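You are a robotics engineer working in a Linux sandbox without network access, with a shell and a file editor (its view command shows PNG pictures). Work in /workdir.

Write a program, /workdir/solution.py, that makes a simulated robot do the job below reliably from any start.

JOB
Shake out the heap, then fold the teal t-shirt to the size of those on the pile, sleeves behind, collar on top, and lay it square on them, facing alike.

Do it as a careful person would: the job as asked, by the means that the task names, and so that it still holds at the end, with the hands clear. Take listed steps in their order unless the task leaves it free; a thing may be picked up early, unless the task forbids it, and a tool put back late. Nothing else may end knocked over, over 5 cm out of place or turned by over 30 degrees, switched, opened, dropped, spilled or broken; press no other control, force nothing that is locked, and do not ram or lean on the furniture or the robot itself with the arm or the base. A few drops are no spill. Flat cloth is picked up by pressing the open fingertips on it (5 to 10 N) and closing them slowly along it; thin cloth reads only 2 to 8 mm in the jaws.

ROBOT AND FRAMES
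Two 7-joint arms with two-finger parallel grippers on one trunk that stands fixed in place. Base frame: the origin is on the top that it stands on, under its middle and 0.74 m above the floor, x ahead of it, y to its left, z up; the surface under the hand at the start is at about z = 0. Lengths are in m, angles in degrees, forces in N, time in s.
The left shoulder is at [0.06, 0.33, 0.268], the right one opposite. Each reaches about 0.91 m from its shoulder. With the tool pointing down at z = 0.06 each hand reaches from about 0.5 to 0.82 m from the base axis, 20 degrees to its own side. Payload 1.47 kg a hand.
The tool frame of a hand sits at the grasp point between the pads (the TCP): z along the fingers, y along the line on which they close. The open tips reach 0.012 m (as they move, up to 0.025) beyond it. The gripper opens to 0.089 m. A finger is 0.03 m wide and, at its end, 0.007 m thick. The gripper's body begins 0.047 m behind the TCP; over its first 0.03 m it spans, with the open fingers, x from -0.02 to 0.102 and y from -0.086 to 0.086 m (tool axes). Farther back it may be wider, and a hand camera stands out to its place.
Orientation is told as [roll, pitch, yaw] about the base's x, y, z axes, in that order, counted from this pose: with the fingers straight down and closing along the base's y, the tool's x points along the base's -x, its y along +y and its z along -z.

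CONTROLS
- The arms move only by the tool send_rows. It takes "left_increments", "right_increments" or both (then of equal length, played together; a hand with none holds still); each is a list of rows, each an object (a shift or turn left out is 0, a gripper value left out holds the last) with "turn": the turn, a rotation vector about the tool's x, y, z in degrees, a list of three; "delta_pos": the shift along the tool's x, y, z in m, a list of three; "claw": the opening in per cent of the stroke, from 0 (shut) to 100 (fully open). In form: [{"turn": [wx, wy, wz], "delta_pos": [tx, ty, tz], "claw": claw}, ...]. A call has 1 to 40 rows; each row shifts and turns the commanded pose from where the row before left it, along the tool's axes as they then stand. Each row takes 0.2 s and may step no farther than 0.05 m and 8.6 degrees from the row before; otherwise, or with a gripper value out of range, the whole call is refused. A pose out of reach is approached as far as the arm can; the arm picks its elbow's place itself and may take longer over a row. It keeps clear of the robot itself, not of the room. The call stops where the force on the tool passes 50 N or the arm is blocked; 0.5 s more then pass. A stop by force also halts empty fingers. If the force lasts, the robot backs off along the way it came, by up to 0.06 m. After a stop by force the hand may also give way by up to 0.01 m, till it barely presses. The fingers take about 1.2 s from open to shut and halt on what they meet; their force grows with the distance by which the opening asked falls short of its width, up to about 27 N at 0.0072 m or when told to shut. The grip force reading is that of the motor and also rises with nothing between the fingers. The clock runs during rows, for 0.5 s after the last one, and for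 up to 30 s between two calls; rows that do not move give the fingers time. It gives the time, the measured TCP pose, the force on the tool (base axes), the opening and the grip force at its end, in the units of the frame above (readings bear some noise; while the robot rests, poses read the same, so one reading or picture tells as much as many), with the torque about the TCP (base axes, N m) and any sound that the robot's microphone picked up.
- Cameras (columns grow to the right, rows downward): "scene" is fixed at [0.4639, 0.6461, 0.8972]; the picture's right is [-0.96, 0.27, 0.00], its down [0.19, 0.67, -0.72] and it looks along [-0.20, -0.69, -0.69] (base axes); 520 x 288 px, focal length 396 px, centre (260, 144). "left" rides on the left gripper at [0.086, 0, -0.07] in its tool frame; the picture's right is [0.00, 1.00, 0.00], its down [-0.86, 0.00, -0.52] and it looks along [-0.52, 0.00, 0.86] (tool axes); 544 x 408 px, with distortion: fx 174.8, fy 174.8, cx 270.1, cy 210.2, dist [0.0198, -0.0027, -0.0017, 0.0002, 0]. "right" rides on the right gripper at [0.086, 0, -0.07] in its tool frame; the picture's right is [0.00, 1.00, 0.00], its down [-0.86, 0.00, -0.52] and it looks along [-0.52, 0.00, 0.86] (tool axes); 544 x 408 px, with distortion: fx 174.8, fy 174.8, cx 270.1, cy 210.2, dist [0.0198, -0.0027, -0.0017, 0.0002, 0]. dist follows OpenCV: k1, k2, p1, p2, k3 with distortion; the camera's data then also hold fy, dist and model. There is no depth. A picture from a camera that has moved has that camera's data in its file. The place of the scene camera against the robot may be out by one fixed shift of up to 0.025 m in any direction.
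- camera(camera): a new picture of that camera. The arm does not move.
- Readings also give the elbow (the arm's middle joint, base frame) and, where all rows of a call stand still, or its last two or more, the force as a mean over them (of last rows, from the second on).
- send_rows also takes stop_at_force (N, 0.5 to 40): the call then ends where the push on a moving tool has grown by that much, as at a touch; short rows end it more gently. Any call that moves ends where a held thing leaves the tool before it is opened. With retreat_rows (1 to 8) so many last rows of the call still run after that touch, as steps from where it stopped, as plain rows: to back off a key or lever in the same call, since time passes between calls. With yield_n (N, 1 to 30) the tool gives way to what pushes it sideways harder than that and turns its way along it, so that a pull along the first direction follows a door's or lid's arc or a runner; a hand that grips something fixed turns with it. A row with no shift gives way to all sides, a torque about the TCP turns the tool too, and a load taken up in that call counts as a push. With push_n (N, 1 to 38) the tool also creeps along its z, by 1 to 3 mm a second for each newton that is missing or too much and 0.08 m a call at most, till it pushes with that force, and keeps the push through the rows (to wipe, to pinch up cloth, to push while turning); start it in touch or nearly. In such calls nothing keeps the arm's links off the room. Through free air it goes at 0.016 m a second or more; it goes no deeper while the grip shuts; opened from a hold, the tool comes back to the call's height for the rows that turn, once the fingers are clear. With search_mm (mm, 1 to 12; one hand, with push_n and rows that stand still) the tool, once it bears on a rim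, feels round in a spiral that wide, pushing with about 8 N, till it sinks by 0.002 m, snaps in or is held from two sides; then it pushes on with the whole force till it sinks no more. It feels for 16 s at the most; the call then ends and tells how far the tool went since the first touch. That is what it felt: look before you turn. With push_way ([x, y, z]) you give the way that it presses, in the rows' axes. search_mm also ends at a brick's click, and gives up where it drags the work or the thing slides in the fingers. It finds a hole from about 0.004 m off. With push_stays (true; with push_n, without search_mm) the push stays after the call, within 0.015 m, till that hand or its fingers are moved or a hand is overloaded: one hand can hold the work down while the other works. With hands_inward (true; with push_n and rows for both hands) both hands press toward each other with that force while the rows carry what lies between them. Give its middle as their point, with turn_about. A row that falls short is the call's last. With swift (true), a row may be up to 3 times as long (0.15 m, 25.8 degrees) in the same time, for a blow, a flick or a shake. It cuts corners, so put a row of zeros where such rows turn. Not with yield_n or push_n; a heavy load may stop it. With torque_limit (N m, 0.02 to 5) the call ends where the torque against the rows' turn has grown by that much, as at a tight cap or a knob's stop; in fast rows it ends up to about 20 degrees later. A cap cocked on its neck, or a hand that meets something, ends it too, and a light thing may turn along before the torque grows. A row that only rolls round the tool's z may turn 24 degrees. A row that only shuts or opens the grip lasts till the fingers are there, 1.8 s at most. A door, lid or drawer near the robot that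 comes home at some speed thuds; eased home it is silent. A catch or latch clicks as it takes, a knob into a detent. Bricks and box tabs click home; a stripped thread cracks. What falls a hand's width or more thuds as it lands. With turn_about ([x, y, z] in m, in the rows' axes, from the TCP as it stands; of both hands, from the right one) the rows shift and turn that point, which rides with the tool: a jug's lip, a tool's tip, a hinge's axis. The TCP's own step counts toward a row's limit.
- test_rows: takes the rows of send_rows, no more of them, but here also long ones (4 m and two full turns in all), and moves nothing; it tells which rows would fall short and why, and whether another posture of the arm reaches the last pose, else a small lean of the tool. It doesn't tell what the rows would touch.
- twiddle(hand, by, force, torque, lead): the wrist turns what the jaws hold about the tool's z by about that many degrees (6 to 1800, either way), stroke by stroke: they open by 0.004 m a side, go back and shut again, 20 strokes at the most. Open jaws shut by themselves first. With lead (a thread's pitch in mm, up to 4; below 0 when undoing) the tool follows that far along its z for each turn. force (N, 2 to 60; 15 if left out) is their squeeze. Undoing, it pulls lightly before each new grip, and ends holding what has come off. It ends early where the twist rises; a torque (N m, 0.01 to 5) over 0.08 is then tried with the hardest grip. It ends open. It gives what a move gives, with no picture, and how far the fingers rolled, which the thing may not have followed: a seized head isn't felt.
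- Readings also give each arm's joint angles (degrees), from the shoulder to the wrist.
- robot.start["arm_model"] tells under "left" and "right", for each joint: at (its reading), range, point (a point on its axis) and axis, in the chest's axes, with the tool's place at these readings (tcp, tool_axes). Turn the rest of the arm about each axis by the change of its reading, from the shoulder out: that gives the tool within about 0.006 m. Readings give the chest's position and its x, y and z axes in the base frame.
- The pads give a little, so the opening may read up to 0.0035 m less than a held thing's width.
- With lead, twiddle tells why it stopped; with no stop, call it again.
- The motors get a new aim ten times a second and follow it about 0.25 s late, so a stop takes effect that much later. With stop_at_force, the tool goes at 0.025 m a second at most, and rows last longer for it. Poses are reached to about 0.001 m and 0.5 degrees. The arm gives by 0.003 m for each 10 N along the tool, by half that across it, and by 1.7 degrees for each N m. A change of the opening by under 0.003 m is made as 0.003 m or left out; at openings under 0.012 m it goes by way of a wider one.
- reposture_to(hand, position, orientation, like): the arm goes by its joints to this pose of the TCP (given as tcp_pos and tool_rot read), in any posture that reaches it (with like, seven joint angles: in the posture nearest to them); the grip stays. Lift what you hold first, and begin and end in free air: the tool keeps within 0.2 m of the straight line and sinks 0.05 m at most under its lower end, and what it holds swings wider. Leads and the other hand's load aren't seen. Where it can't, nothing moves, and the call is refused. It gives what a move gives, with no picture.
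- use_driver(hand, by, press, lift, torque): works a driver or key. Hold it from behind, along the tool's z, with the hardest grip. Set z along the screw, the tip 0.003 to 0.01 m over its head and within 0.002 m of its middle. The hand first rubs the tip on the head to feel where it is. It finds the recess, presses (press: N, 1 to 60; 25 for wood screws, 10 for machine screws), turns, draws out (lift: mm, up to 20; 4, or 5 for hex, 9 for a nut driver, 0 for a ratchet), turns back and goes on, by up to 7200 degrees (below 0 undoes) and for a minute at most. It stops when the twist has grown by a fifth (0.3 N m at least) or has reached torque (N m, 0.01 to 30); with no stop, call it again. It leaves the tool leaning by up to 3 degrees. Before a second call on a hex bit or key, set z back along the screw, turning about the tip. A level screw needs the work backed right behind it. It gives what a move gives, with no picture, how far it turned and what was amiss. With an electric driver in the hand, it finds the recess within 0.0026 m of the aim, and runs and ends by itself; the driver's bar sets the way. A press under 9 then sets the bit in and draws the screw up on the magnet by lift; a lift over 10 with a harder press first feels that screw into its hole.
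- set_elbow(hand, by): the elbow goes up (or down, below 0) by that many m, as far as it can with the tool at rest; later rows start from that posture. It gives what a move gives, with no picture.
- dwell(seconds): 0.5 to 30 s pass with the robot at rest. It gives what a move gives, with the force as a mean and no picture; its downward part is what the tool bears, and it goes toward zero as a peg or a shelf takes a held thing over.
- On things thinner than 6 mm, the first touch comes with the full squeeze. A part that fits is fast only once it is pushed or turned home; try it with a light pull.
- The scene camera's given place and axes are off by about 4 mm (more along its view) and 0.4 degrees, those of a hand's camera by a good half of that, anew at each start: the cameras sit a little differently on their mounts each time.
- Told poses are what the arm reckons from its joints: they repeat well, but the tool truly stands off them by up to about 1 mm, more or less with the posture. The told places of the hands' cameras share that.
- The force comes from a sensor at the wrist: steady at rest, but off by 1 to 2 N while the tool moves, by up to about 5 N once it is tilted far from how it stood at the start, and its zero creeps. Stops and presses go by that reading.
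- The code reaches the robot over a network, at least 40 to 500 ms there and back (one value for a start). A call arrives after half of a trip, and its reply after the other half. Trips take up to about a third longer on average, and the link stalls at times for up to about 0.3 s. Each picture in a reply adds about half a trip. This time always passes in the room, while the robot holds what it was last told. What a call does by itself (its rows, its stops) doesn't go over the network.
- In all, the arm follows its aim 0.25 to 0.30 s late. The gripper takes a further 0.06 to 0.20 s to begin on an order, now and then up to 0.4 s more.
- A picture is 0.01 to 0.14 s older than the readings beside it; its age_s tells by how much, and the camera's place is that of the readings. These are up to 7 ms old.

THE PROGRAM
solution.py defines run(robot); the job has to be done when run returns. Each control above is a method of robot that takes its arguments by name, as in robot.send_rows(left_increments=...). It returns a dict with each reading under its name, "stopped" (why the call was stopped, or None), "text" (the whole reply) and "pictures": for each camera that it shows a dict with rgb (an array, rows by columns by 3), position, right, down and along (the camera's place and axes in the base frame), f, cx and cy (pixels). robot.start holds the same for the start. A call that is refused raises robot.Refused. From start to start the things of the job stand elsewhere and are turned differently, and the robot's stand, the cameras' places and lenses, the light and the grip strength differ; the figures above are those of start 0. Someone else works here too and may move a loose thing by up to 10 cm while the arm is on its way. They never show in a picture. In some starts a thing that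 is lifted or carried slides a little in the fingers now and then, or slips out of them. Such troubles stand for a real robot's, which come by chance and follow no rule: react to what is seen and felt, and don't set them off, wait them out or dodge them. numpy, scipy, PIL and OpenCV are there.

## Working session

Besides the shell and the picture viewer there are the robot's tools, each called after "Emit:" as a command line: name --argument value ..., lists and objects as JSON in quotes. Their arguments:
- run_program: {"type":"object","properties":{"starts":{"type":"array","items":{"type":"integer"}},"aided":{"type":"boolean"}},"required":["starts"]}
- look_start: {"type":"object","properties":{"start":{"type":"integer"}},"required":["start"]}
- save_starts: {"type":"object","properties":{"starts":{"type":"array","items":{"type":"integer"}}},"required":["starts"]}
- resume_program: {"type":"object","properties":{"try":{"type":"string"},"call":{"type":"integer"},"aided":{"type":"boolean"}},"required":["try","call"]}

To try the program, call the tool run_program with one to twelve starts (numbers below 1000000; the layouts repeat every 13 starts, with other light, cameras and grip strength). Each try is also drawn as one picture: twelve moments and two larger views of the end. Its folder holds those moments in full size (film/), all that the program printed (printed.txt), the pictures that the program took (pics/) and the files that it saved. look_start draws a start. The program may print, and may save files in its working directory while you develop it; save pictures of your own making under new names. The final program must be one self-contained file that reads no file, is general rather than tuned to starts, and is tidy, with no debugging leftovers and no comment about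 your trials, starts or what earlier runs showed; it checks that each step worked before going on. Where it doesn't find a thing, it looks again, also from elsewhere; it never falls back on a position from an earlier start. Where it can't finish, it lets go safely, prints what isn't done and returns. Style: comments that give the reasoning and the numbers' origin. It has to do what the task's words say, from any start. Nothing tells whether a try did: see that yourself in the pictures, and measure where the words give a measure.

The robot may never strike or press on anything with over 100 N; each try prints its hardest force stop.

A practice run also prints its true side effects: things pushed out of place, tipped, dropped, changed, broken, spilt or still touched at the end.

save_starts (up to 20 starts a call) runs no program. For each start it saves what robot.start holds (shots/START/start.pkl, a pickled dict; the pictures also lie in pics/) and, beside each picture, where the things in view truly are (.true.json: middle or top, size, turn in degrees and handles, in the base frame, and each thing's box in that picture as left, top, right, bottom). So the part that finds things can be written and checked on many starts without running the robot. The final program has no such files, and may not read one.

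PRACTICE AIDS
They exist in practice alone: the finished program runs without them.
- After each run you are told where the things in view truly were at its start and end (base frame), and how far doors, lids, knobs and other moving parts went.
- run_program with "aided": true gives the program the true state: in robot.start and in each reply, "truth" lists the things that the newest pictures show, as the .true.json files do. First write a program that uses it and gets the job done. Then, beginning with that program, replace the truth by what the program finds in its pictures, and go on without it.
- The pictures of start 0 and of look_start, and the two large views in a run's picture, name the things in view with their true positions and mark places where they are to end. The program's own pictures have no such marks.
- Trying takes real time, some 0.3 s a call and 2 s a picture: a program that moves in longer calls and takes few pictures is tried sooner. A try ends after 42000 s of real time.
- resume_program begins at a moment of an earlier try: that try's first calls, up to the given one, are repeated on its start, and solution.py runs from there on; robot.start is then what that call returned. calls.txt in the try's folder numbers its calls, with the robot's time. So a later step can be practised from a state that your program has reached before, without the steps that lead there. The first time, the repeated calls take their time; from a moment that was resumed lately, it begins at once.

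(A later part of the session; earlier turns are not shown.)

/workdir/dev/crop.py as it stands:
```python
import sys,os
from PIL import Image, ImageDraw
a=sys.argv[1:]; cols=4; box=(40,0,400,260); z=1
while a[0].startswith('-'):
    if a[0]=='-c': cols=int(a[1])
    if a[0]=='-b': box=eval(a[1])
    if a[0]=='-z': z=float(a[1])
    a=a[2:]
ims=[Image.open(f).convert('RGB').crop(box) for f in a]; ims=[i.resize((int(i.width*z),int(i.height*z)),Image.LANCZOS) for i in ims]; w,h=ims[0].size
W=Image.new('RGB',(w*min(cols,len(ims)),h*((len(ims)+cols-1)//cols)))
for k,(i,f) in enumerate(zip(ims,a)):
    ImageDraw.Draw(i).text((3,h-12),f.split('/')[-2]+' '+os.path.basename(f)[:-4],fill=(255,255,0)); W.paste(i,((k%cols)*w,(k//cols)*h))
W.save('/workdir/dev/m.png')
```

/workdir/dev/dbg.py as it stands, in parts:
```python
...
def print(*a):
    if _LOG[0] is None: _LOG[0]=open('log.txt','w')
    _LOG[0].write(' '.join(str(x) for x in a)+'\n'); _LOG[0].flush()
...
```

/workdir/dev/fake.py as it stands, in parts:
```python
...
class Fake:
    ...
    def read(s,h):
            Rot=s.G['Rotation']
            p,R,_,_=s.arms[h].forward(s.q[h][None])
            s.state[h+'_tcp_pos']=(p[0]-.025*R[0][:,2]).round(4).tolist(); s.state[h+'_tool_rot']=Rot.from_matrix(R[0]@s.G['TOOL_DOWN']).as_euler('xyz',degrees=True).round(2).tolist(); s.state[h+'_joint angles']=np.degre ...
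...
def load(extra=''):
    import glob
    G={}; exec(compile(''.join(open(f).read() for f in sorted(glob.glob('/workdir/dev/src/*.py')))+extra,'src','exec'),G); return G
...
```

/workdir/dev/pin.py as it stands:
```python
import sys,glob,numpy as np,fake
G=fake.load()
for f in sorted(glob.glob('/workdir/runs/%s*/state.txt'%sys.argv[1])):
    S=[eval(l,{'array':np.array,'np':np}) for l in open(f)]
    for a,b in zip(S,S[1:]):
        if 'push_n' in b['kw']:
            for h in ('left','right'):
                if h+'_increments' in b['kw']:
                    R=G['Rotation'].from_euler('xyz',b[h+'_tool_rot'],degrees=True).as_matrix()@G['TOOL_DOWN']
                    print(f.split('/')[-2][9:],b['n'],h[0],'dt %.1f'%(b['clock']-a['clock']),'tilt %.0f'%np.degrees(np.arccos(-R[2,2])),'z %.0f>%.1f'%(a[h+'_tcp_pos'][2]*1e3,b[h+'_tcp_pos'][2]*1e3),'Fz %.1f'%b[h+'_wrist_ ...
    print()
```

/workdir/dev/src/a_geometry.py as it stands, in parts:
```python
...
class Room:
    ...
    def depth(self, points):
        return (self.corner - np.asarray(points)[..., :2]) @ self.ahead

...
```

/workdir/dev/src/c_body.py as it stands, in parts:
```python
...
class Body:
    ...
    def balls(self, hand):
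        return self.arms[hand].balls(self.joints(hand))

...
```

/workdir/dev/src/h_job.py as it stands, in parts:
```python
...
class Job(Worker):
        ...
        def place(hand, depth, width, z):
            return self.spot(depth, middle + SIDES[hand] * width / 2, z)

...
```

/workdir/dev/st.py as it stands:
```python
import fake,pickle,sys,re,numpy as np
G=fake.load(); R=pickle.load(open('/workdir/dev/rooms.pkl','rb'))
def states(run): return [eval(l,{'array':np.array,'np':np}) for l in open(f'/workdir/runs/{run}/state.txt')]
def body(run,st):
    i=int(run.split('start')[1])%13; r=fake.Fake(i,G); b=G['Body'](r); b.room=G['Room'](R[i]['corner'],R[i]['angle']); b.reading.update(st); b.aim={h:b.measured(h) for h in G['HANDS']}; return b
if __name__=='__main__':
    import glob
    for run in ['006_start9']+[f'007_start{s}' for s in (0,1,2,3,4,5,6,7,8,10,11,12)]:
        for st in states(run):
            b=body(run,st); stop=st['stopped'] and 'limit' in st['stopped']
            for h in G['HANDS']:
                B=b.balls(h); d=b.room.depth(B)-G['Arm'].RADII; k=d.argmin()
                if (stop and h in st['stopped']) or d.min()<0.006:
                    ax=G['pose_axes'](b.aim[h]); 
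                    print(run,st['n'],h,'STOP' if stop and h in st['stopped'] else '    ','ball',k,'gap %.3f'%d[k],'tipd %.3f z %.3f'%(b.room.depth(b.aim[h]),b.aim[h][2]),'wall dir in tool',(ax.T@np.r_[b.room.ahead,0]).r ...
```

```bash
cd /workdir/runs; for s in 2 3 8 11 12; do echo == $s; tail -5 009_start$s/log.txt | cut -c1-150; tail -1 009_start$s/state.txt | python3 -c "
import sys,numpy as np
d=eval(sys.stdin.read(),{'array':np.array,'np':np}); print(d['left_joint angles'],d['right_joint angles'])"; done; python3 - <<'E'
import numpy as np
for l in list(open('/workdir/runs/009_start4/state.txt'))[-5:]:
    d=eval(l,{'array':np.array,'np':np}); print(d['n'],d['left_joint angles'],d['left_tool_rot'],d['right_joint angles'],d['stopped'],len(d['kw']['left_increments']))
print(d.keys())
E
tail -5 009_start4/calls.txt; cd ../dev; python3 pin.py 007; grep -n -A22 "def take\|def pinch" old/c2/*.py | head -70
```

```text
== 2
[24] t=46.3 real=1064 | L (0.138 0.140 0.108) F[0.4, 0.2, -0.1] g29.6
[25] t=47.6 real=1078 | L (0.139 0.140 0.108) F[0.1, 0.2, 0.1] g39.8
    plan what=lifting the shirt margin=0.024 cost=4.891 cpu 4
[26] t=50.5 real=1096 repost | L (0.133 0.270 0.092) F[0.1, 0.1, 0.0] g39.8
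END it found no way there; nothing moved
[39.0, 6.2, 2.6, 132.9, -16.5, 59.7, -6.3] [41.7, -18.1, 1.5, 123.4, 0.4, 74.9, 42.3]
== 3
[50] t=122.9 real=1770 | L (0.144 0.136 0.109) F[0.3, -1.0, 0.7] g29.6
[51] t=124.4 real=1784 | L (0.144 0.136 0.109) F[0.4, -1.2, 0.3] g39.6
    plan what=lifting the shirt margin=0.024 cost=5.512 cpu 8
[52] t=127.2 real=1791 repost | L (0.148 0.200 0.105) F[0.2, -0.8, 0.3] g39.6
END it found no way there; nothing moved
[26.6, -9.8, 9.7, 151.4, -27.2, 63.9, -21.9] [45.3, -7.9, 2.4, 113.7, 0.4, 74.2, 36.8]
== 8
[25] t=44.2 real=984 | L (0.139 0.142 0.106) F[0.6, 0.6, -1.2] g39.9
    plan what=lifting the shirt margin=0.016 cost=5.165 cpu 4
[26] t=47.4 real=1000 repost | L (0.101 0.280 0.098) F[0.2, -0.3, -0.7] g39.9
[27] t=48.5 real=1003 repost | L (0.089 0.355 0.102) F[1.1, -0.2, -0.1] g39.9
END it found no way there; nothing moved
[40.5, 18.1, -0.3, 115.1, -20.0, 62.3, -33.0] [33.6, -18.9, 1.5, 124.1, 0.4, 74.8, 37.2]
== 11
[39] t=72.8 real=1250 | L (0.129 0.107 0.114) F[0.2, -0.1, 0.1] g39.9
    plan what=lifting the shirt margin=0.022 cost=4.195 cpu 5
[40] t=76.5 real=1259 repost | L (0.077 0.259 0.118) F[0.0, 0.2, -0.1] g39.9
[41] t=77.8 real=1262 repost | L (0.074 0.345 0.117) F[0.3, 0.2, 0.0] g39.9
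END it found no way there; nothing moved
[42.5, 18.1, 5.3, 112.2, -3.1, 53.7, -46.4] [36.1, -34.1, 1.3, 135.7, 0.7, 78.4, 47.3]
== 12
[24] t=52.6 real=897 | L (0.139 0.143 0.105) F[-0.2, 0.0, -0.4] g30.0
[25] t=54.0 real=901 | L (0.139 0.143 0.105) F[0.1, -0.4, -0.4] g39.9
    plan what=lifting the shirt margin=0.024 cost=5.163 cpu 4
[26] t=57.8 real=909 repost | L (0.122 0.235 0.088) F[0.0, 0.0, -0.3] g39.9
END it found no way there; nothing moved
[38.4, 10.2, 2.3, 132.7, -25.3, 73.3, -127.2] [44.9, -12.5, 1.8, 118.3, 0.4, 74.4, 38.5]
18 [69.8, -4.8, 3.5, 159.0, 17.8, 60.7, 12.5] [-0.1, -36.5, 133.0] [-53.8, 0.2, -6.2, 119.7, 0.1, 60.3, 66.6] None 2
19 [70.5, -3.1, 4.7, 161.9, 20.3, 55.5, 11.6] [0.2, -36.0, 133.1] [-53.8, 0.2, -6.2, 119.7, 0.1, 60.3, 66.6] None 7
20 [79.5, 12.3, 15.2, 83.3, -74.2, 86.7, -13.1] [-69.9, -16.4, 77.7] [-53.8, 0.2, -6.2, 119.7, 0.1, 60.3, 66.6] None 18
21 [78.5, 12.1, 15.2, 93.7, -75.3, 82.8, -3.4] [-70.1, -16.2, 77.7] [-53.8, 0.2, -6.2, 119.7, 0.1, 60.3, 66.6] None 7
22 [78.4, 11.9, 15.1, 94.1, -75.3, 82.7, -3.2] [-70.1, -16.2, 77.7] [-53.8, 0.2, -6.2, 119.7, 0.1, 60.3, 66.6] None 15
dict_keys(['n', 'kw', 'stopped', 'clock', 'left_tcp_pos', 'left_tool_rot', 'left_wrist_force', 'left_torque', 'left_finger_gap', 'left_grip_force', 'left_joint angles', 'left_elbow', 'left hand out of reach, approached as far as the arm can', 'right_tcp_pos', 'right_tool_rot', 'right_wrist_force', 'right_torque', 'right_finger_gap', 'right_grip_force', 'right_joint angles', 'right_elbow', "left joints allow a turn about the tool's z of", 'chest position', 'chest axes', 'truth'])
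18 29.4 s send_rows
19 42.2 s send_rows
20 46.6 s send_rows
21 48.4 s send_rows
22 50.2 s send_rows
old/c2/common.py:21:def pinch(b,leg,hands,opening=0.04,feel=False):
old/c2/common.py-22-    b.go([leg],{h:opening for h in hands},speed=0.45)
old/c2/common.py-23-    leg={h:leg[h] for h in hands}; b.holding|=set(hands)
old/c2/common.py-24-    for h in leg: b.taken_at[h]=b.aim[h][3]
old/c2/common.py-25-    def closing(h,n):
old/c2/common.py-26-        return b.aim[h]+np.outer(np.arange(1,n+1)%2*0.0002,[1,0,0,0,0,0])
old/c2/common.py-27-    if feel:
old/c2/common.py-28-        b.send({h:closing(h,10) for h in leg},{h:np.r_[[opening]*4,np.linspace(opening,0,5),0] for h in leg},push_n=7)
old/c2/common.py-29-    else:
old/c2/common.py-30-        b.send({h:leg[h][-1]-np.outer([.6,1],[0,0,HOVER+0.001,0,0,0]) for h in leg})
old/c2/common.py-31-        b.send({h:closing(h,6) for h in leg},{h:np.r_[np.linspace(opening,0,5)[1:],0,0] for h in leg})
old/c2/common.py-32-def release(b,hands,opening=0.04):
old/c2/common.py-33-    b.grip({h:opening for h in hands}); b.holding-=set(hands)
old/c2/common.py-34-def both(f): return {h:f(h,s) for h,s in(('left',-1),('right',1))}
old/c2/common.py-35-def spread(b,grasps,mid=0.39,say=lambda t:None,feel=False):
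old/c2/common.py-36-    room=b.room; P=lambda d,r,z:P3(room.place(d,r),z)
old/c2/common.py-37-    line=grasps['left'][0]-grasps['right'][0]; w=np.linalg.norm(line); turn=wrap(heading(room.left)-heading(line))
old/c2/common.py-38-    tw=(-40,0,40)
old/c2/common.py-39-    def lay(s,w,d):
old/c2/common.py-40-        return [through([P(d/2+.02,mid+s*w/2,0.19)],turn,tw,HIGH_LEANS,0.3),through([P(0.03,mid+s*w/2,0.014)],turn,(-25,0,25),LOW_LEANS,2)]
old/c2/common.py-41-    best=None
old/c2/common.py-42-    for d in (0.39,0.36,0.32):
old/c2/common.py-43-        def steps(h,s):Traceback (most recent call last):
  File "/workdir/dev/pin.py", line 6, in <module>
    if 'push_n' in b['kw']:
                   ~^^^^^^
KeyError: 'kw'
```

```bash
cd /workdir/dev; cat > odd.py <<'E'
import sys,glob,numpy as np
for f in sorted(glob.glob('/workdir/runs/%s*/state.txt'%sys.argv[1])):
    for l in open(f):
        d=eval(l,{'array':np.array,'np':np})
        for k in d:
            if not (k.startswith(('left_','right_','chest')) or k in('n','kw','stopped','clock','truth')): print(f.split('/')[-2],d['n'],k,':',d[k])
        if d['stopped']: print(f.split('/')[-2],d['n'],'STOP',d['stopped'][:150])
E
python3 odd.py 009; python3 odd.py 007 | grep -v STOP | cut -c1-330 | head; grep -n "feel" old/c2/*.py | head -20; grep -n HOVER old/c2/*.py | head -4
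```

```text
009_start0 1 left joints allow a turn about the tool's z of : [40.0, -300.0]
009_start0 1 right joints allow a turn about the tool's z of : [60.0, -360.0]
009_start0 18 left joints allow a turn about the tool's z of : [180.0, -160.0]
009_start0 19 left joints allow a turn about the tool's z of : [180.0, -160.0]
009_start10 1 left joints allow a turn about the tool's z of : [40.0, -320.0]
009_start10 1 right joints allow a turn about the tool's z of : [90.0, -340.0]
009_start10 18 left joints allow a turn about the tool's z of : [170.0, -180.0]
009_start10 19 left joints allow a turn about the tool's z of : [170.0, -180.0]
009_start10 20 left hand out of reach, approached as far as the arm can : row 14 (row 14: the arm would meet the other arm; short by 0.006 m and 2.0 degrees)
009_start10 20 left joints allow a turn about the tool's z of : [160.0, -180.0]
009_start10 21 left hand out of reach, approached as far as the arm can : row 1 (row 1: the arm would meet the other arm; short by 0.057 m and 0.0 degrees)
009_start10 21 left joints allow a turn about the tool's z of : [170.0, -170.0]
009_start10 21 the left wrist leant on something, up to 14 N : 
009_start10 22 left joints allow a turn about the tool's z of : [110.0, -240.0]
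009_start10 25 left joints allow a turn about the tool's z of : [110.0, -240.0]
009_start10 26 left joints allow a turn about the tool's z of : [100.0, -240.0]
009_start10 27 left joints allow a turn about the tool's z of : [100.0, -240.0]
009_start10 30 left joints allow a turn about the tool's z of : [190.0, -230.0]
009_start10 31 left joints allow a turn about the tool's z of : [190.0, -230.0]
009_start10 32 left joints allow a turn about the tool's z of : [190.0, -150.0]
009_start10 33 left joints allow a turn about the tool's z of : [190.0, -150.0]
009_start10 34 left joints allow a turn about the tool's z of : [170.0, -180.0]
009_start10 37 left joints allow a turn about the tool's z of : [170.0, -180.0]
009_start10 38 left joints allow a turn about the tool's z of : [160.0, -190.0]
009_start10 39 left joints allow a turn about the tool's z of : [160.0, -190.0]
009_start10 42 left joints allow a turn about the tool's z of : [200.0, -200.0]
009_start10 43 left joints allow a turn about the tool's z of : [200.0, -230.0]
009_start10 44 left joints allow a turn about the tool's z of : [200.0, -150.0]
009_start10 45 left joints allow a turn about the tool's z of : [200.0, -150.0]
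009_start10 46 left joints allow a turn about the tool's z of : [170.0, -170.0]
009_start10 50 left joints allow a turn about the tool's z of : [170.0, -170.0]
009_start10 50 right joints allow a turn about the tool's z of : [320.0, -90.0]
009_start10 51 right joints allow a turn about the tool's z of : [320.0, -100.0]
009_start11 1 left joints allow a turn about the tool's z of : [40.0, -310.0]
009_start11 1 right joints allow a turn about the tool's z of : [60.0, -360.0]
009_start11 16 left joints allow a turn about the tool's z of : [160.0, -180.0]
009_start11 17 left joints allow a turn about the tool's z of : [160.0, -180.0]
009_start11 18 left joints allow a turn about the tool's z of : [30.0, -140.0]
009_start11 19 left joints allow a turn about the tool's z of : [30.0, -140.0]
009_start11 20 left joints allow a turn about the tool's z of : [150.0, -210.0]
009_start11 25 left joints allow a turn about the tool's z of : [150.0, -210.0]
009_start11 26 left joints allow a turn about the tool's z of : [140.0, -210.0]
009_start11 27 left joints allow a turn about the tool's z of : [140.0, -210.0]
009_start11 30 left joints allow a turn about the tool's z of : [180.0, -160.0]
009_start11 31 left joints allow a turn about the tool's z of : [180.0, -150.0]
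009_start11 32 left joints allow a turn about the tool's z of : [60.0, -290.0]
009_start11 33 left joints allow a turn about the tool's z of : [60.0, -290.0]
009_start11 34 left joints allow a turn about the tool's z of : [110.0, -240.0]
009_start11 37 left joints allow a turn about the tool's z of : [110.0, -240.0]
009_start11 38 left joints allow a turn about the tool's z of : [110.0, -240.0]
009_start11 39 left joints allow a turn about the tool's z of : [110.0, -240.0]
009_start12 1 left joints allow a turn about the tool's z of : [50.0, -300.0]
009_start12 1 right joints allow a turn about the tool's z of : [40.0, -360.0]
009_start12 16 left joints allow a turn about the tool's z of : [10.0, -330.0]
009_start12 17 left joints allow a turn about the tool's z of : [10.0, -330.0]
009_start12 18 left joints allow a turn about the tool's z of : [40.0, -300.0]
009_start12 19 left joints allow a turn about the tool's z of : [40.0, -300.0]
009_start12 20 left joints allow a turn about the tool's z of : [20.0, -340.0]
009_start12 23 left joints allow a turn about the tool's z of : [20.0, -340.0]
009_start12 24 left joints allow a turn about the tool's z of : [10.0, -340.0]
009_start12 25 left joints allow a turn about the tool's z of : [10.0, -340.0]
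009_start2 1 left joints allow a turn about the tool's z of : [40.0, -310.0]
009_start2 1 right joints allow a turn about the tool's z of : [40.0, -360.0]
009_start2 16 left joints allow a turn about the tool's z of : [200.0, -160.0]
009_start2 17 left joints allow a turn about the tool's z of : [190.0, -160.0]
009_start2 18 left joints allow a turn about the tool's z of : [190.0, -150.0]
009_start2 19 left joints allow a turn about the tool's z of : [190.0, -150.0]
009_start2 20 left joints allow a turn about the tool's z of : [220.0, -130.0]
009_start2 23 left joints allow a turn about the tool's z of : [220.0, -130.0]
009_start2 24 left joints allow a turn about the tool's z of : [210.0, -130.0]
009_start2 25 left joints allow a turn about the tool's z of : [210.0, -130.0]
009_start3 1 left joints allow a turn about the tool's z of : [40.0, -320.0]
009_start3 1 right joints allow a turn about the tool's z of : [70.0, -330.0]
009_start3 18 left joints allow a turn about the tool's z of : [180.0, -170.0]
009_start3 19 left joints allow a turn about the tool's z of : [180.0, -170.0]
009_start3 20 left joints allow a turn about the tool's z of : [210.0, -140.0]
009_start3 21 left joints allow a turn about the tool's z of : [210.0, -140.0]
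009_start3 22 left joints allow a turn about the tool's z of : [160.0, -180.0]
009_start3 25 left joints allow a turn about the tool's z of : [160.0, -180.0]
009_start3 26 left joints allow a turn about the tool's z of : [160.0, -190.0]
009_start3 27 left joints allow a turn about the tool's z of : [160.0, -190.0]
009_start3 30 left joints allow a turn about the tool's z of : [160.0, -240.0]
009_start3 31 left joints allow a turn about the tool's z of : [160.0, -240.0]
009_start3 32 left joints allow a turn about the tool's z of : [200.0, -140.0]
009_start3 33 left joints allow a turn about the tool's z of : [200.0, -140.0]
009_start3 34 left joints allow a turn about the tool's z of : [160.0, -180.0]
009_start3 37 left joints allow a turn about the tool's z of : [160.0, -180.0]
009_start3 38 left joints allow a turn about the tool's z of : [150.0, -200.0]
009_start3 39 left joints allow a turn about the tool's z of : [150.0, -200.0]
009_start3 42 left joints allow a turn about the tool's z of : [170.0, -230.0]
009_start3 43 left joints allow a turn about the tool's z of : [200.0, -230.0]
009_start3 44 left joints allow a turn about the tool's z of : [200.0, -140.0]
009_start3 45 left joints allow a turn about the tool's z of : [200.0, -140.0]
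009_start3 46 left joints allow a turn about the tool's z of : [160.0, -180.0]
009_start3 49 left joints allow a turn about the tool's z of : [160.0, -180.0]
009_start3 50 left joints allow a turn about the tool's z of : [160.0, -190.0]
009_start3 51 left joints allow a turn about the tool's z of : [160.0, -190.0]
009_start4 1 left joints allow a turn about the tool's z of : [40.0, -300.0]
009_start4 1 right joints allow a turn about the tool's z of : [60.0, -360.0]
009_start4 18 left joints allow a turn about the tool's z of : [190.0, -160.0]
009_start4 19 left joints allow a turn about the tool's z of : [180.0, -160.0]
009_start4 20 left joints allow a turn about the tool's z of : [160.0, -180.0]
009_start4 21 left hand out of reach, approached as far as the arm can : row 1 (row 1: the arm would meet the other arm; short by 0.037 m and 0.0 degrees)
009_start4 21 left joints allow a turn about the tool's z of : [0.0, -170.0]
009_start4 22 left hand out of reach, approached as far as the arm can : row 1 (row 1: the arm would meet the other arm; short by 0.026 m and 7.0 degrees)
009_start4 22 left joints allow a turn about the tool's z of : [0.0, -170.0]
009_start5 1 left joints allow a turn about the tool's z of : [360.0, -60.0]
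009_start5 1 right joints allow a turn about the tool's z of : [310.0, -50.0]
009_start5 45 left joints allow a turn about the tool's z of : [160.0, -180.0]
009_start5 46 left joints allow a turn about the tool's z of : [160.0, -180.0]
009_start5 47 left joints allow a turn about the tool's z of : [160.0, -180.0]
009_start5 48 left joints allow a turn about the tool's z of : [160.0, -180.0]
009_start5 49 left joints allow a turn about the tool's z of : [190.0, -230.0]
009_start5 52 left joints allow a turn about the tool's z of : [190.0, -80.0]
009_start5 53 left joints allow a turn about the tool's z of : [160.0, -110.0]
009_start5 54 left joints allow a turn about the tool's z of : [160.0, -110.0]
009_start5 58 left joints allow a turn about the tool's z of : [110.0, -250.0]
009_start5 59 left joints allow a turn about the tool's z of : [110.0, -300.0]
009_start5 60 left joints allow a turn about the tool's z of : [160.0, -230.0]
009_start5 61 left hand out of reach, approached as far as the arm can : row 1 (row 1: the arm would meet the other arm; short by 0.052 m and 0.0 degrees)
009_start5 61 left joints allow a turn about the tool's z of : [170.0, -250.0]
009_start5 62 left joints allow a turn about the tool's z of : [110.0, -320.0]
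009_start5 65 left joints allow a turn about the tool's z of : [110.0, -70.0]
009_start5 66 left joints allow a turn about the tool's z of : [100.0, -180.0]
009_start5 67 left joints allow a turn about the tool's z of : [100.0, -180.0]
009_start5 70 left joints allow a turn about the tool's z of : [30.0, -320.0]
009_start5 71 left joints allow a turn about the tool's z of : [20.0, -320.0]
009_start5 72 left joints allow a turn about the tool's z of : [30.0, -310.0]
009_start5 73 left joints allow a turn about the tool's z of : [30.0, -310.0]
009_start5 74 left joints allow a turn about the tool's z of : [20.0, -360.0]
009_start5 78 left joints allow a turn about the tool's z of : [20.0, -360.0]
009_start5 78 right joints allow a turn about the tool's z of : [200.0, -210.0]
009_start5 79 right joints allow a turn about the tool's z of : [200.0, -210.0]
009_start5 80 left joints allow a turn about the tool's z of : [20.0, -320.0]
009_start5 80 right joints allow a turn about the tool's z of : [140.0, -200.0]
009_start5 81 left joints allow a turn about the tool's z of : [20.0, -320.0]
009_start5 81 right joints allow a turn about the tool's z of : [140.0, -200.0]
009_start5 82 left joints allow a turn about the tool's z of : [20.0, -320.0]
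009_start5 82 right joints allow a turn about the tool's z of : [140.0, -200.0]
009_start5 83 left joints allow a turn about the tool's z of : [20.0, -320.0]
009_start5 83 right joints allow a turn about the tool's z of : [140.0, -200.0]
009_start5 84 left joints allow a turn about the tool's z of : [40.0, -310.0]
009_start5 84 right joints allow a turn about the tool's z of : [200.0, -200.0]
009_start5 85 left joints allow a turn about the tool's z of : [40.0, -310.0]
009_start5 85 right joints allow a turn about the tool's z of : [200.0, -200.0]
009_start5 86 left joints allow a turn about the tool's z of : [50.0, -310.0]
009_start5 86 right joints allow a turn about the tool's z of : [200.0, -200.0]
009_start5 87 left joints allow a turn about the tool's z of : [50.0, -310.0]
009_start5 87 right joints allow a turn about the tool's z of : [200.0, -200.0]
009_start5 100 left joints allow a turn about the tool's z of : [130.0, -210.0]
009_start5 101 left joints allow a turn about the tool's z of : [130.0, -210.0]
009_start6 1 left joints allow a turn about the tool's z of : [80.0, -300.0]
009_start6 1 right joints allow a turn about the tool's z of : [80.0, -340.0]
009_start6 26 left joints allow a turn about the tool's z of : [190.0, -170.0]
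009_start6 27 left joints allow a turn about the tool's z of : [180.0, -170.0]
009_start6 28 left joints allow a turn about the tool's z of : [180.0, -160.0]
009_start6 29 left joints allow a turn about the tool's z of : [180.0, -160.0]
009_start6 30 left joints allow a turn about the tool's z of : [190.0, -150.0]
009_start6 33 left joints allow a turn about the tool's z of : [190.0, -150.0]
009_start6 34 left joints allow a turn about the tool's z of : [190.0, -160.0]
009_start6 35 left joints allow a turn about the tool's z of : [190.0, -160.0]
009_start6 40 left joints allow a turn about the tool's z of : [220.0, -210.0]
009_start6 41 left joints allow a turn about the tool's z of : [220.0, -220.0]
009_start6 42 left joints allow a turn about the tool's z of : [220.0, -120.0]
009_start6 43 left joints allow a turn about the tool's z of : [220.0, -120.0]
009_start6 44 left joints allow a turn about the tool's z of : [310.0, -90.0]
009_start6 48 left joints allow a turn about the tool's z of : [310.0, -90.0]
009_start6 48 right joints allow a turn about the tool's z of : [40.0, -320.0]
009_start6 49 right joints allow a turn about the tool's z of : [40.0, -340.0]
009_start6 50 left joints allow a turn about the tool's z of : [270.0, -220.0]
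009_start6 50 right joints allow a turn about the tool's z of : [120.0, -360.0]
009_start6 51 left joints allow a turn about the tool's z of : [270.0, -220.0]
009_start6 51 right joints allow a turn about the tool's z of : [130.0, -360.0]
009_start6 51 stopped in row 8 (right hand) : the force on the tool changed by as much as was asked; the commanded pose now lies on the row's line, as far along as the tool got
009_start6 51 STOP stopped in row 8 (right hand): the force on the tool changed by as much as was asked; the commanded pose now lies on the row's line, as far along as t
009_start6 52 left joints allow a turn about the tool's z of : [270.0, -220.0]
009_start6 52 right joints allow a turn about the tool's z of : [130.0, -360.0]
009_start6 53 left joints allow a turn about the tool's z of : [270.0, -220.0]
009_start6 53 right joints allow a turn about the tool's z of : [130.0, -360.0]
009_start6 54 left joints allow a turn about the tool's z of : [220.0, -130.0]
009_start6 54 right joints allow a turn about the tool's z of : [20.0, -340.0]
009_start6 55 left joints allow a turn about the tool's z of : [220.0, -130.0]
009_start6 55 right joints allow a turn about the tool's z of : [20.0, -340.0]
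009_start6 56 left joints allow a turn about the tool's z of : [220.0, -150.0]
009_start6 56 right joints allow a turn about the tool's z of : [20.0, -330.0]
009_start6 57 left joints allow a turn about the tool's z of : [220.0, -150.0]
009_start6 57 right joints allow a turn about the tool's z of : [20.0, -330.0]
009_start6 68 left joints allow a turn about the tool's z of : [140.0, -220.0]
009_start6 69 left joints allow a turn about the tool's z of : [170.0, -250.0]
009_start7 1 left joints allow a turn about the tool's z of : [360.0, -50.0]
009_start7 1 right joints allow a turn about the tool's z of : [300.0, -50.0]
009_start7 19 left joints allow a turn about the tool's z of : [170.0, -180.0]
009_start7 20 left joints allow a turn about the tool's z of : [170.0, -180.0]
009_start7 21 left joints allow a turn about the tool's z of : [200.0, -140.0]
009_start7 22 left joints allow a turn about the tool's z of : [200.0, -140.0]
009_start7 23 left joints allow a turn about the tool's z of : [210.0, -210.0]
009_start7 26 left joints allow a turn about the tool's z of : [210.0, -210.0]
009_start7 27 left joints allow a turn about the tool's z of : [220.0, -190.0]
009_start7 28 left joints allow a turn about the tool's z of : [220.0, -190.0]
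009_start7 32 left joints allow a turn about the tool's z of : [220.0, -130.0]
009_start7 33 left joints allow a turn about the tool's z of : [220.0, -130.0]
009_start7 34 left joints allow a turn about the tool's z of : [240.0, -110.0]
009_start7 35 left joints allow a turn about the tool's z of : [240.0, -110.0]
009_start7 36 left joints allow a turn about the tool's z of : [250.0, -180.0]
009_start7 40 left joints allow a turn about the tool's z of : [250.0, -180.0]
009_start7 40 right joints allow a turn about the tool's z of : [250.0, -120.0]
009_start7 41 right joints allow a turn about the tool's z of : [250.0, -120.0]
009_start7 42 left joints allow a turn about the tool's z of : [310.0, -180.0]
009_start7 42 right joints allow a turn about the tool's z of : [200.0, -150.0]
009_start7 43 left joints allow a turn about the tool's z of : [290.0, -180.0]
009_start7 43 right joints allow a turn about the tool's z of : [200.0, -150.0]
009_start7 44 left joints allow a turn about the tool's z of : [300.0, -180.0]
009_start7 44 right joints allow a turn about the tool's z of : [200.0, -150.0]
009_start7 45 left joints allow a turn about the tool's z of : [300.0, -180.0]
009_start7 45 right joints allow a turn about the tool's z of : [200.0, -150.0]
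009_start7 46 left joints allow a turn about the tool's z of : [160.0, -200.0]
009_start7 46 right joints allow a turn about the tool's z of : [260.0, -150.0]
009_start7 47 left joints allow a turn about the tool's z of : [160.0, -200.0]
009_start7 47 right joints allow a turn about the tool's z of : [260.0, -150.0]
009_start7 48 left joints allow a turn about the tool's z of : [160.0, -200.0]
009_start7 48 right joints allow a turn about the tool's z of : [260.0, -140.0]
009_start7 49 left joints allow a turn about the tool's z of : [160.0, -200.0]
009_start7 49 right joints allow a turn about the tool's z of : [260.0, -140.0]
009_start7 56 left joints allow a turn about the tool's z of : [200.0, -180.0]
009_start7 56 right joints allow a turn about the tool's z of : [290.0, -130.0]
009_start7 57 left joints allow a turn about the tool's z of : [200.0, -180.0]
009_start7 57 right joints allow a turn about the tool's z of : [280.0, -130.0]
009_start8 1 left joints allow a turn about the tool's z of : [30.0, -320.0]
009_start8 1 right joints allow a turn about the tool's z of : [70.0, -330.0]
009_start8 16 left joints allow a turn about the tool's z of : [180.0, -180.0]
009_start8 17 left joints allow a turn about the tool's z of : [180.0, -180.0]
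009_start8 18 left joints allow a turn about the tool's z of : [180.0, -160.0]
009_start8 19 left joints allow a turn about the tool's z of : [180.0, -160.0]
009_start8 20 left joints allow a turn about the tool's z of : [190.0, -220.0]
009_start8 23 left joints allow a turn about the tool's z of : [190.0, -220.0]
009_start8 24 left joints allow a turn about the tool's z of : [180.0, -170.0]
009_start8 25 left joints allow a turn about the tool's z of : [180.0, -170.0]
009_start9 1 left joints allow a turn about the tool's z of : [50.0, -300.0]
009_start9 1 right joints allow a turn about the tool's z of : [60.0, -330.0]
009_start9 16 left joints allow a turn about the tool's z of : [190.0, -150.0]
009_start9 17 left joints allow a turn about the tool's z of : [190.0, -160.0]
009_start9 18 left joints allow a turn about the tool's z of : [190.0, -150.0]
009_start9 19 left joints allow a turn about the tool's z of : [190.0, -150.0]
009_start9 20 left joints allow a turn about the tool's z of : [190.0, -210.0]
009_start9 23 left joints allow a turn about the tool's z of : [190.0, -210.0]
009_start9 24 left joints allow a turn about the tool's z of : [180.0, -160.0]
009_start9 25 left joints allow a turn about the tool's z of : [180.0, -160.0]
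009_start9 28 left joints allow a turn about the tool's z of : [190.0, -230.0]
009_start9 29 left joints allow a turn about the tool's z of : [190.0, -230.0]
009_start9 30 left joints allow a turn about the tool's z of : [190.0, -150.0]
009_start9 31 left hand out of reach, approached as far as the arm can : row 1 (row 1: the arm would meet the other arm; short by 0.005 m and 0.0 degrees)
009_start9 31 left joints allow a turn about the tool's z of : [0.0, -140.0]
009_start9 32 left joints allow a turn about the tool's z of : [170.0, -180.0]
009_start9 36 left joints allow a turn about the tool's z of : [170.0, -180.0]
009_start9 36 right joints allow a turn about the tool's z of : [190.0, -150.0]
009_start9 37 right joints allow a turn about the tool's z of : [190.0, -160.0]
009_start9 38 left joints allow a turn about the tool's z of : [250.0, -250.0]
009_start9 38 right joints allow a turn about the tool's z of : [280.0, -210.0]
009_start9 39 left joints allow a turn about the tool's z of : [250.0, -260.0]
009_start9 39 right joints allow a turn about the tool's z of : [280.0, -210.0]
009_start9 40 left joints allow a turn about the tool's z of : [250.0, -260.0]
009_start9 40 right joints allow a turn about the tool's z of : [280.0, -210.0]
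009_start9 41 left joints allow a turn about the tool's z of : [250.0, -260.0]
009_start9 41 right joints allow a turn about the tool's z of : [280.0, -210.0]
009_start9 42 left joints allow a turn about the tool's z of : [170.0, -180.0]
009_start9 42 right joints allow a turn about the tool's z of : [180.0, -170.0]
009_start9 43 left joints allow a turn about the tool's z of : [170.0, -180.0]
009_start9 43 right joints allow a turn about the tool's z of : [180.0, -170.0]
009_start9 44 left joints allow a turn about the tool's z of : [160.0, -180.0]
009_start9 44 right joints allow a turn about the tool's z of : [190.0, -160.0]
009_start9 45 left joints allow a turn about the tool's z of : [160.0, -180.0]
009_start9 45 right joints allow a turn about the tool's z of : [190.0, -160.0]
009_start9 52 left joints allow a turn about the tool's z of : [190.0, -160.0]
009_start9 53 left joints allow a turn about the tool's z of : [180.0, -160.0]
009_start9 54 left joints allow a turn about the tool's z of : [200.0, -140.0]
009_start9 55 left joints allow a turn about the tool's z of : [200.0, -140.0]
009_start9 56 left joints allow a turn about the tool's z of : [210.0, -140.0]
009_start9 59 left joints allow a turn about the tool's z of : [210.0, -140.0]
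009_start9 60 left joints allow a turn about the tool's z of : [210.0, -140.0]
009_start9 61 left joints allow a turn about the tool's z of : [210.0, -140.0]
009_start9 64 left joints allow a turn about the tool's z of : [180.0, -240.0]
009_start9 65 left joints allow a turn about the tool's z of : [180.0, -240.0]
009_start9 66 left joints allow a turn about the tool's z of : [190.0, -150.0]
009_start9 67 left joints allow a turn about the tool's z of : [190.0, -150.0]
009_start9 68 left joints allow a turn about the tool's z of : [150.0, -190.0]
009_start9 72 left joints allow a turn about the tool's z of : [150.0, -190.0]
009_start9 72 right joints allow a turn about the tool's z of : [250.0, -110.0]
009_start9 73 right joints allow a turn about the tool's z of : [300.0, -110.0]
007_start0 1 left joints allow a turn about the tool's z of : [180.0, -290.0]
007_start0 1 right joints allow a turn about the tool's z of : [50.0, -340.0]
007_start0 4 left joints allow a turn about the tool's z of : [350.0, 0.0]
007_start0 5 left joints allow a turn about the tool's z of : [350.0, 0.0]
007_start0 6 left joints allow a turn about the tool's z of : [250.0, -100.0]
007_start0 7 left joints allow a turn about the tool's z of : [250.0, -100.0]
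007_start0 8 left joints allow a turn about the tool's z of : [310.0, -40.0]
007_start0 9 right joints allow a turn about the tool's z of : [170.0, -230.0]
007_start0 11 left joints allow a turn about the tool's z of : [310.0, -40.0]
007_start0 11 right joints allow a turn about the tool's z of : [70.0, -320.0]
old/c2/common.py:21:def pinch(b,leg,hands,opening=0.04,feel=False):
old/c2/common.py:27:    if feel:
old/c2/common.py:35:def spread(b,grasps,mid=0.39,say=lambda t:None,feel=False):
old/c2/common.py:50:    pinch(b,legs[0],[h for h in HANDS if grasps[h][1] is not None],feel=feel)
old/c2/common.py:66:def fold(b,moves,feel=False,opening=0.04,say=lambda t:None):
old/c2/common.py:70:        return [down_to(p,c,HOVER+(0.004 if feel else 0),(0,-20,20)),through(A[:3],0,(-20,0,20),LOW_LEANS,1),through(A[3:],0,(-20,0,20),LOW_LEANS,1.5,back*25)]
old/c2/common.py:72:    pinch(b,legs[0],list(moves),opening,feel)
old/c2/e4.py:24:    fold(b,{h:(at(s*.072,y),at(s*.072,2*yf-y),side,0.09,0.025) for h,s in(('left',1),('right',-1))},feel=True,say=robot.say)
old/c2/e5.py:32:    w=spread(b,{'left':(b.aim['left'][:2],None,None),'right':(g,across(out),(0,-30,30,-60,60,90))},say=robot.say,feel=True)
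old/c2/common.py:20:HOVER=0.012
old/c2/common.py:30:        b.send({h:leg[h][-1]-np.outer([.6,1],[0,0,HOVER+0.001,0,0,0]) for h in leg})
old/c2/common.py:45:            first=down_to(g[0],g[1],HOVER,g[2]) if g[1] is not None else STAY
old/c2/common.py:70:        return [down_to(p,c,HOVER+(0.004 if feel else 0),(0,-20,20)),through(A[:3],0,(-20,0,20),LOW_LEANS,1),through(A[3:],0,(-20,0,20),LOW_LEANS,1.5,back*25)]Traceback (most recent call last):
  File "/workdir/dev/odd.py", line 6, in <module>
    if not (k.startswith(('left_','right_','chest')) or k in('n','kw','stopped','clock','truth')): print(f.split('/')[-2],d['n'],k,':',d[k])
                                                                                                   ~~~~~^^^^^^^^^^^^^^^^^^^^^^^^^^^^^^^^^^^^
BrokenPipeError: [Errno 32] Broken pipe
```

```bash
cd /workdir/dev
sed -i "s/if not (k.startswith/if 'joints allow' not in k and not k.startswith('stopped') and not (k.startswith/" odd.py
python3 - <<'E'
import st,numpy as np,pickle,glob,cv2
from PIL import Image
G=st.G
for run,ns in (('009_start10',(20,21)),('009_start4',(21,22)),('009_start5',(61,)),('009_start9',(31,))):
    for s in st.states(run):
        if s['n'] in ns:
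            b=st.body(run,s); A,B=b.balls('left'),b.balls('right'); R=G['Arm'].RADII; d=np.linalg.norm(A[:,None]-B,axis=2)-R[:,None]-R
            print(run,s['n'],'%.3f'%d.min(),np.unravel_index(d.argmin(),d.shape),'z',s['left_tcp_pos'][2],s['right_joint angles'][:4])
ims=[]
for run in sorted(glob.glob('/workdir/runs/009_*')):
    name=run.split('/')[-1]; S={s['n']:s for s in st.states(name)}; last=None
    for l in open(run+'/log.txt'):
        if '-> v' in l and 'view' in l: last=l.split('-> ')[1].strip()
        if l.startswith('['):
            s=S[int(l[1:l.index(']')])]
            if 'push_n' in s['kw']:
                D=pickle.load(open(f'{run}/{last}.pkl','rb')); room=G['Room'](D['corner'],D['angle']); b=st.body(name,s)
                for h in G['HANDS']:
                    if h+'_increments' not in s['kw']: continue
                    p=b.aim[h]; ax=G['pose_axes'](p); k=np.arange(-.08,.08,.001); d,r=np.meshgrid(k+room.depth(p),k+room.run(p),indexing='ij'); P=np.dstack([room.place(d[...,None],r[...,None]),np.full(d.shape,.003)])
                    im=np.zeros(d.shape+(3,),np.uint8); best=np.zeros(d.shape)
                    for pic,hid in D['shots']:
                        rgb,seen=G['sample'](pic,pic['rgb'],P,hid); ray=pic['position']-P; w=seen*ray[...,2]/np.linalg.norm(ray,axis=2); im[w>best]=rgb[w>best]; best=np.maximum(best,w)
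                    im=np.clip(im*1.4,0,255).astype(np.uint8); o=S[s['n']-1][h+'_finger_gap']/2
                    px=lambda q:(int((room.run(q)-room.run(p))*1000+80),int((room.depth(q)-room.depth(p))*1000+80))
                    for sg in(-1,1): cv2.line(im,px(p[:3]+sg*o*ax[:,1]-.015*ax[:,0]),px(p[:3]+sg*o*ax[:,1]+.015*ax[:,0]),(255,0,0),1)
                    cv2.line(im,px(p[:3]),px(p[:3]-.04*ax[:,2]),(0,0,255),1)
                    cv2.putText(im,'%s #%d g%.1f'%(name[9:],s['n'],s[h+'_finger_gap']*1e3),(2,12),0,.45,(255,0,0) if s[h+'_finger_gap']<.001 else (0,0,0),1); ims.append(im)
while len(ims)%8: ims.append(ims[0]*0)
Image.fromarray(np.vstack([np.hstack(ims[i:i+8]) for i in range(0,len(ims),8)])).save('m.png')
E
```

```text
009_start10 20 0.005 (np.int64(12), np.int64(7)) z 0.4867 [-60.1, -39.9, 0.1, 158.0]
009_start10 21 0.008 (np.int64(12), np.int64(8)) z 0.4335 [-60.1, -39.9, 0.1, 158.0]
009_start4 21 0.030 (np.int64(22), np.int64(2)) z 0.43 [-53.8, 0.2, -6.2, 119.7]
009_start4 22 0.030 (np.int64(22), np.int64(2)) z 0.429 [-53.8, 0.2, -6.2, 119.7]
009_start5 61 0.006 (np.int64(22), np.int64(13)) z 0.4505 [50.7, 0.1, -5.6, 119.9]
009_start9 31 0.013 (np.int64(22), np.int64(13)) z 0.4021 [-0.2, -39.9, 0.2, 157.9]
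```

View /workdir/dev/m.png

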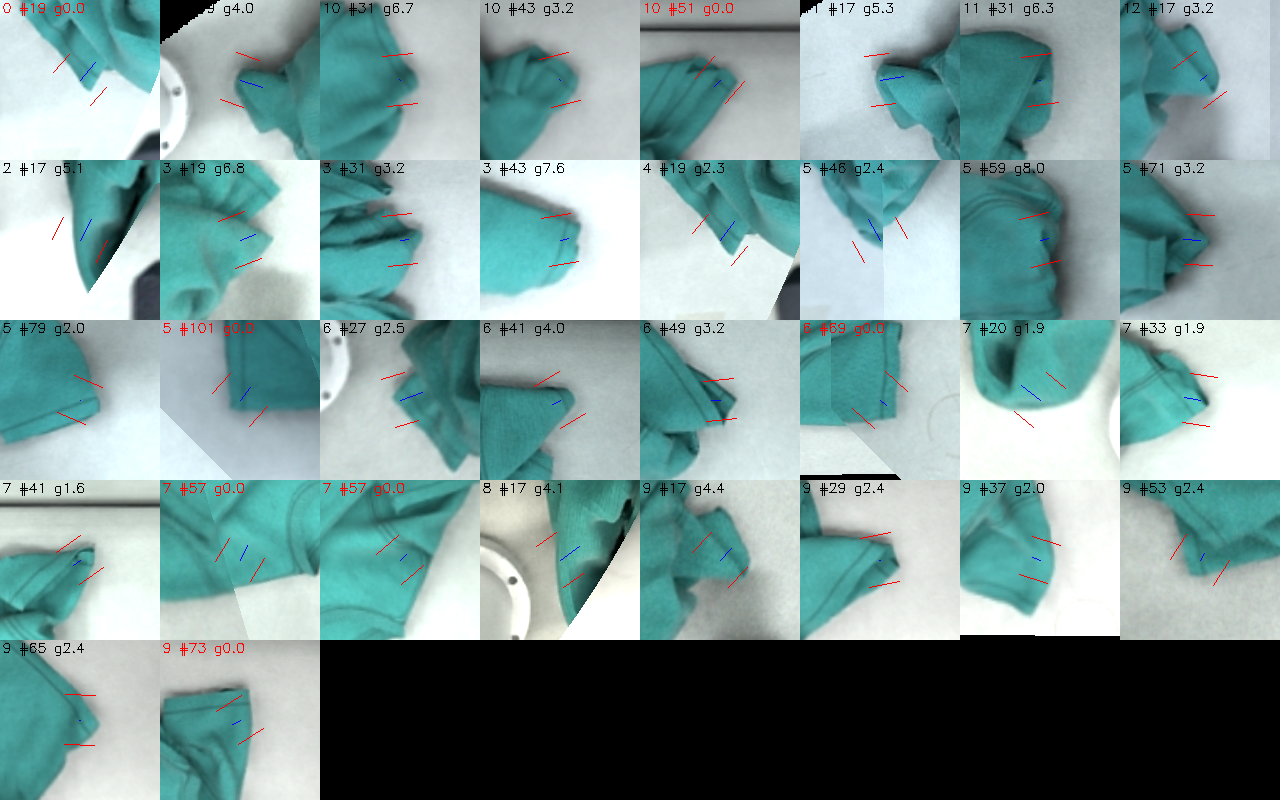

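```bash
cd /workdir/runs; grep -a "pile" 009_*/log.txt | sed 's/log.txt: *//; s/| h.*->//' | cut -c1-130; grep -a "length=" 009_*/log.txt | sed 's/log.txt.*=//' | tr '\n' ' '; cd ../dev; grep -n -A12 "def tip" old/c2/*.py | head -30; python3 crop.py -c 4 -b "(40,0,400,260)" $(ls ../runs/009_start5/v*view.png | tail -4) $(ls ../runs/009_start6/v*view.png) $(ls ../runs/009_start7/v*view.png) $(ls ../runs/009_start9/v*view.png | head -4) $(ls ../runs/009_start3/v*view.png | head -4)
```

```text
009_start0/pile pile=mid [ 0.008 -0.569] w0.188 l0.227 top0.040 yaw-110.8
009_start10/pile pile=mid [ 0.358 -0.419] w0.188 l0.228 top0.036 yaw-92.0
009_start11/pile pile=mid [ 0.057 -0.542] w0.186 l0.224 top0.046 yaw-94.8
009_start12/pile pile=mid [ 0.331 -0.438] w0.188 l0.226 top0.043 yaw-51.8
009_start2/pile pile=mid [ 0.163 -0.527] w0.187 l0.226 top0.040 yaw-87.5
009_start3/pile pile=mid [ 0.167 -0.522] w0.186 l0.225 top0.037 yaw-81.0
009_start4/pile pile=mid [ 0.011 -0.544] w0.188 l0.225 top0.039 yaw-75.6
009_start5/no pile why=it found no way there; nothing moved
009_start5/no pile why=it found no way there; nothing moved
009_start5/pile pile=mid [ 0.181 -0.11 ] w0.184 l0.221 top0.041 yaw-100.8
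009_start6/bad pile whole=False top=0.042 w=0.186 l=0.213 a=0.036  v01_bad_pile
009_start6/no pile why=the pile was not seen whole
009_start6/pile pile=mid [ 0.331 -0.502] w0.187 l0.227 top0.042 yaw-88.2
009_start7/pile pile=mid [ 0.277 -0.134] w0.187 l0.225 top0.038 yaw-65.4
009_start8/pile pile=mid [ 0.283 -0.42 ] w0.187 l0.226 top0.045 yaw-98.6
009_start9/pile pile=mid [ 0.301 -0.393] w0.186 l0.225 top0.035 yaw-65.1
009_start10/0.445 009_start10/0.344 009_start10/0.406 009_start11/0.446 009_start11/0.353 009_start12/0.456 009_start2/0.313 009_start3/0.314 009_start3/0.356 009_start3/0.307 009_start5/0.265 009_start5/0.297 009_start5/0.435 009_start6/0.469 009_start6/0.424 009_start7/0.332 009_start7/0.432 009_start8/0.347 009_start9/0.447 009_start9/0.420 009_start9/0.466 009_start9/0.424 old/c2/common.py:16:def tip_of(view,mask,u):
old/c2/common.py-17-    P=view.xy[mask]; s=P@u; tip=P[s>s.max()-0.004].mean(0); d=np.linalg.norm(P-tip,axis=1)
old/c2/common.py-18-    out=unit(P[d<0.025].mean(0)-P[d<0.07].mean(0)); return P[d<0.028].mean(0),out
old/c2/common.py-19-def P3(xy,z): return np.array([xy[0],xy[1],z])
old/c2/common.py-20-HOVER=0.012
old/c2/common.py-21-def pinch(b,leg,hands,opening=0.04,feel=False):
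old/c2/common.py-22-    b.go([leg],{h:opening for h in hands},speed=0.45)
old/c2/common.py-23-    leg={h:leg[h] for h in hands}; b.holding|=set(hands)
old/c2/common.py-24-    for h in leg: b.taken_at[h]=b.aim[h][3]
old/c2/common.py-25-    def closing(h,n):
old/c2/common.py-26-        return b.aim[h]+np.outer(np.arange(1,n+1)%2*0.0002,[1,0,0,0,0,0])
old/c2/common.py-27-    if feel:
old/c2/common.py-28-        b.send({h:closing(h,10) for h in leg},{h:np.r_[[opening]*4,np.linspace(opening,0,5),0] for h in leg},push_n=7)
```

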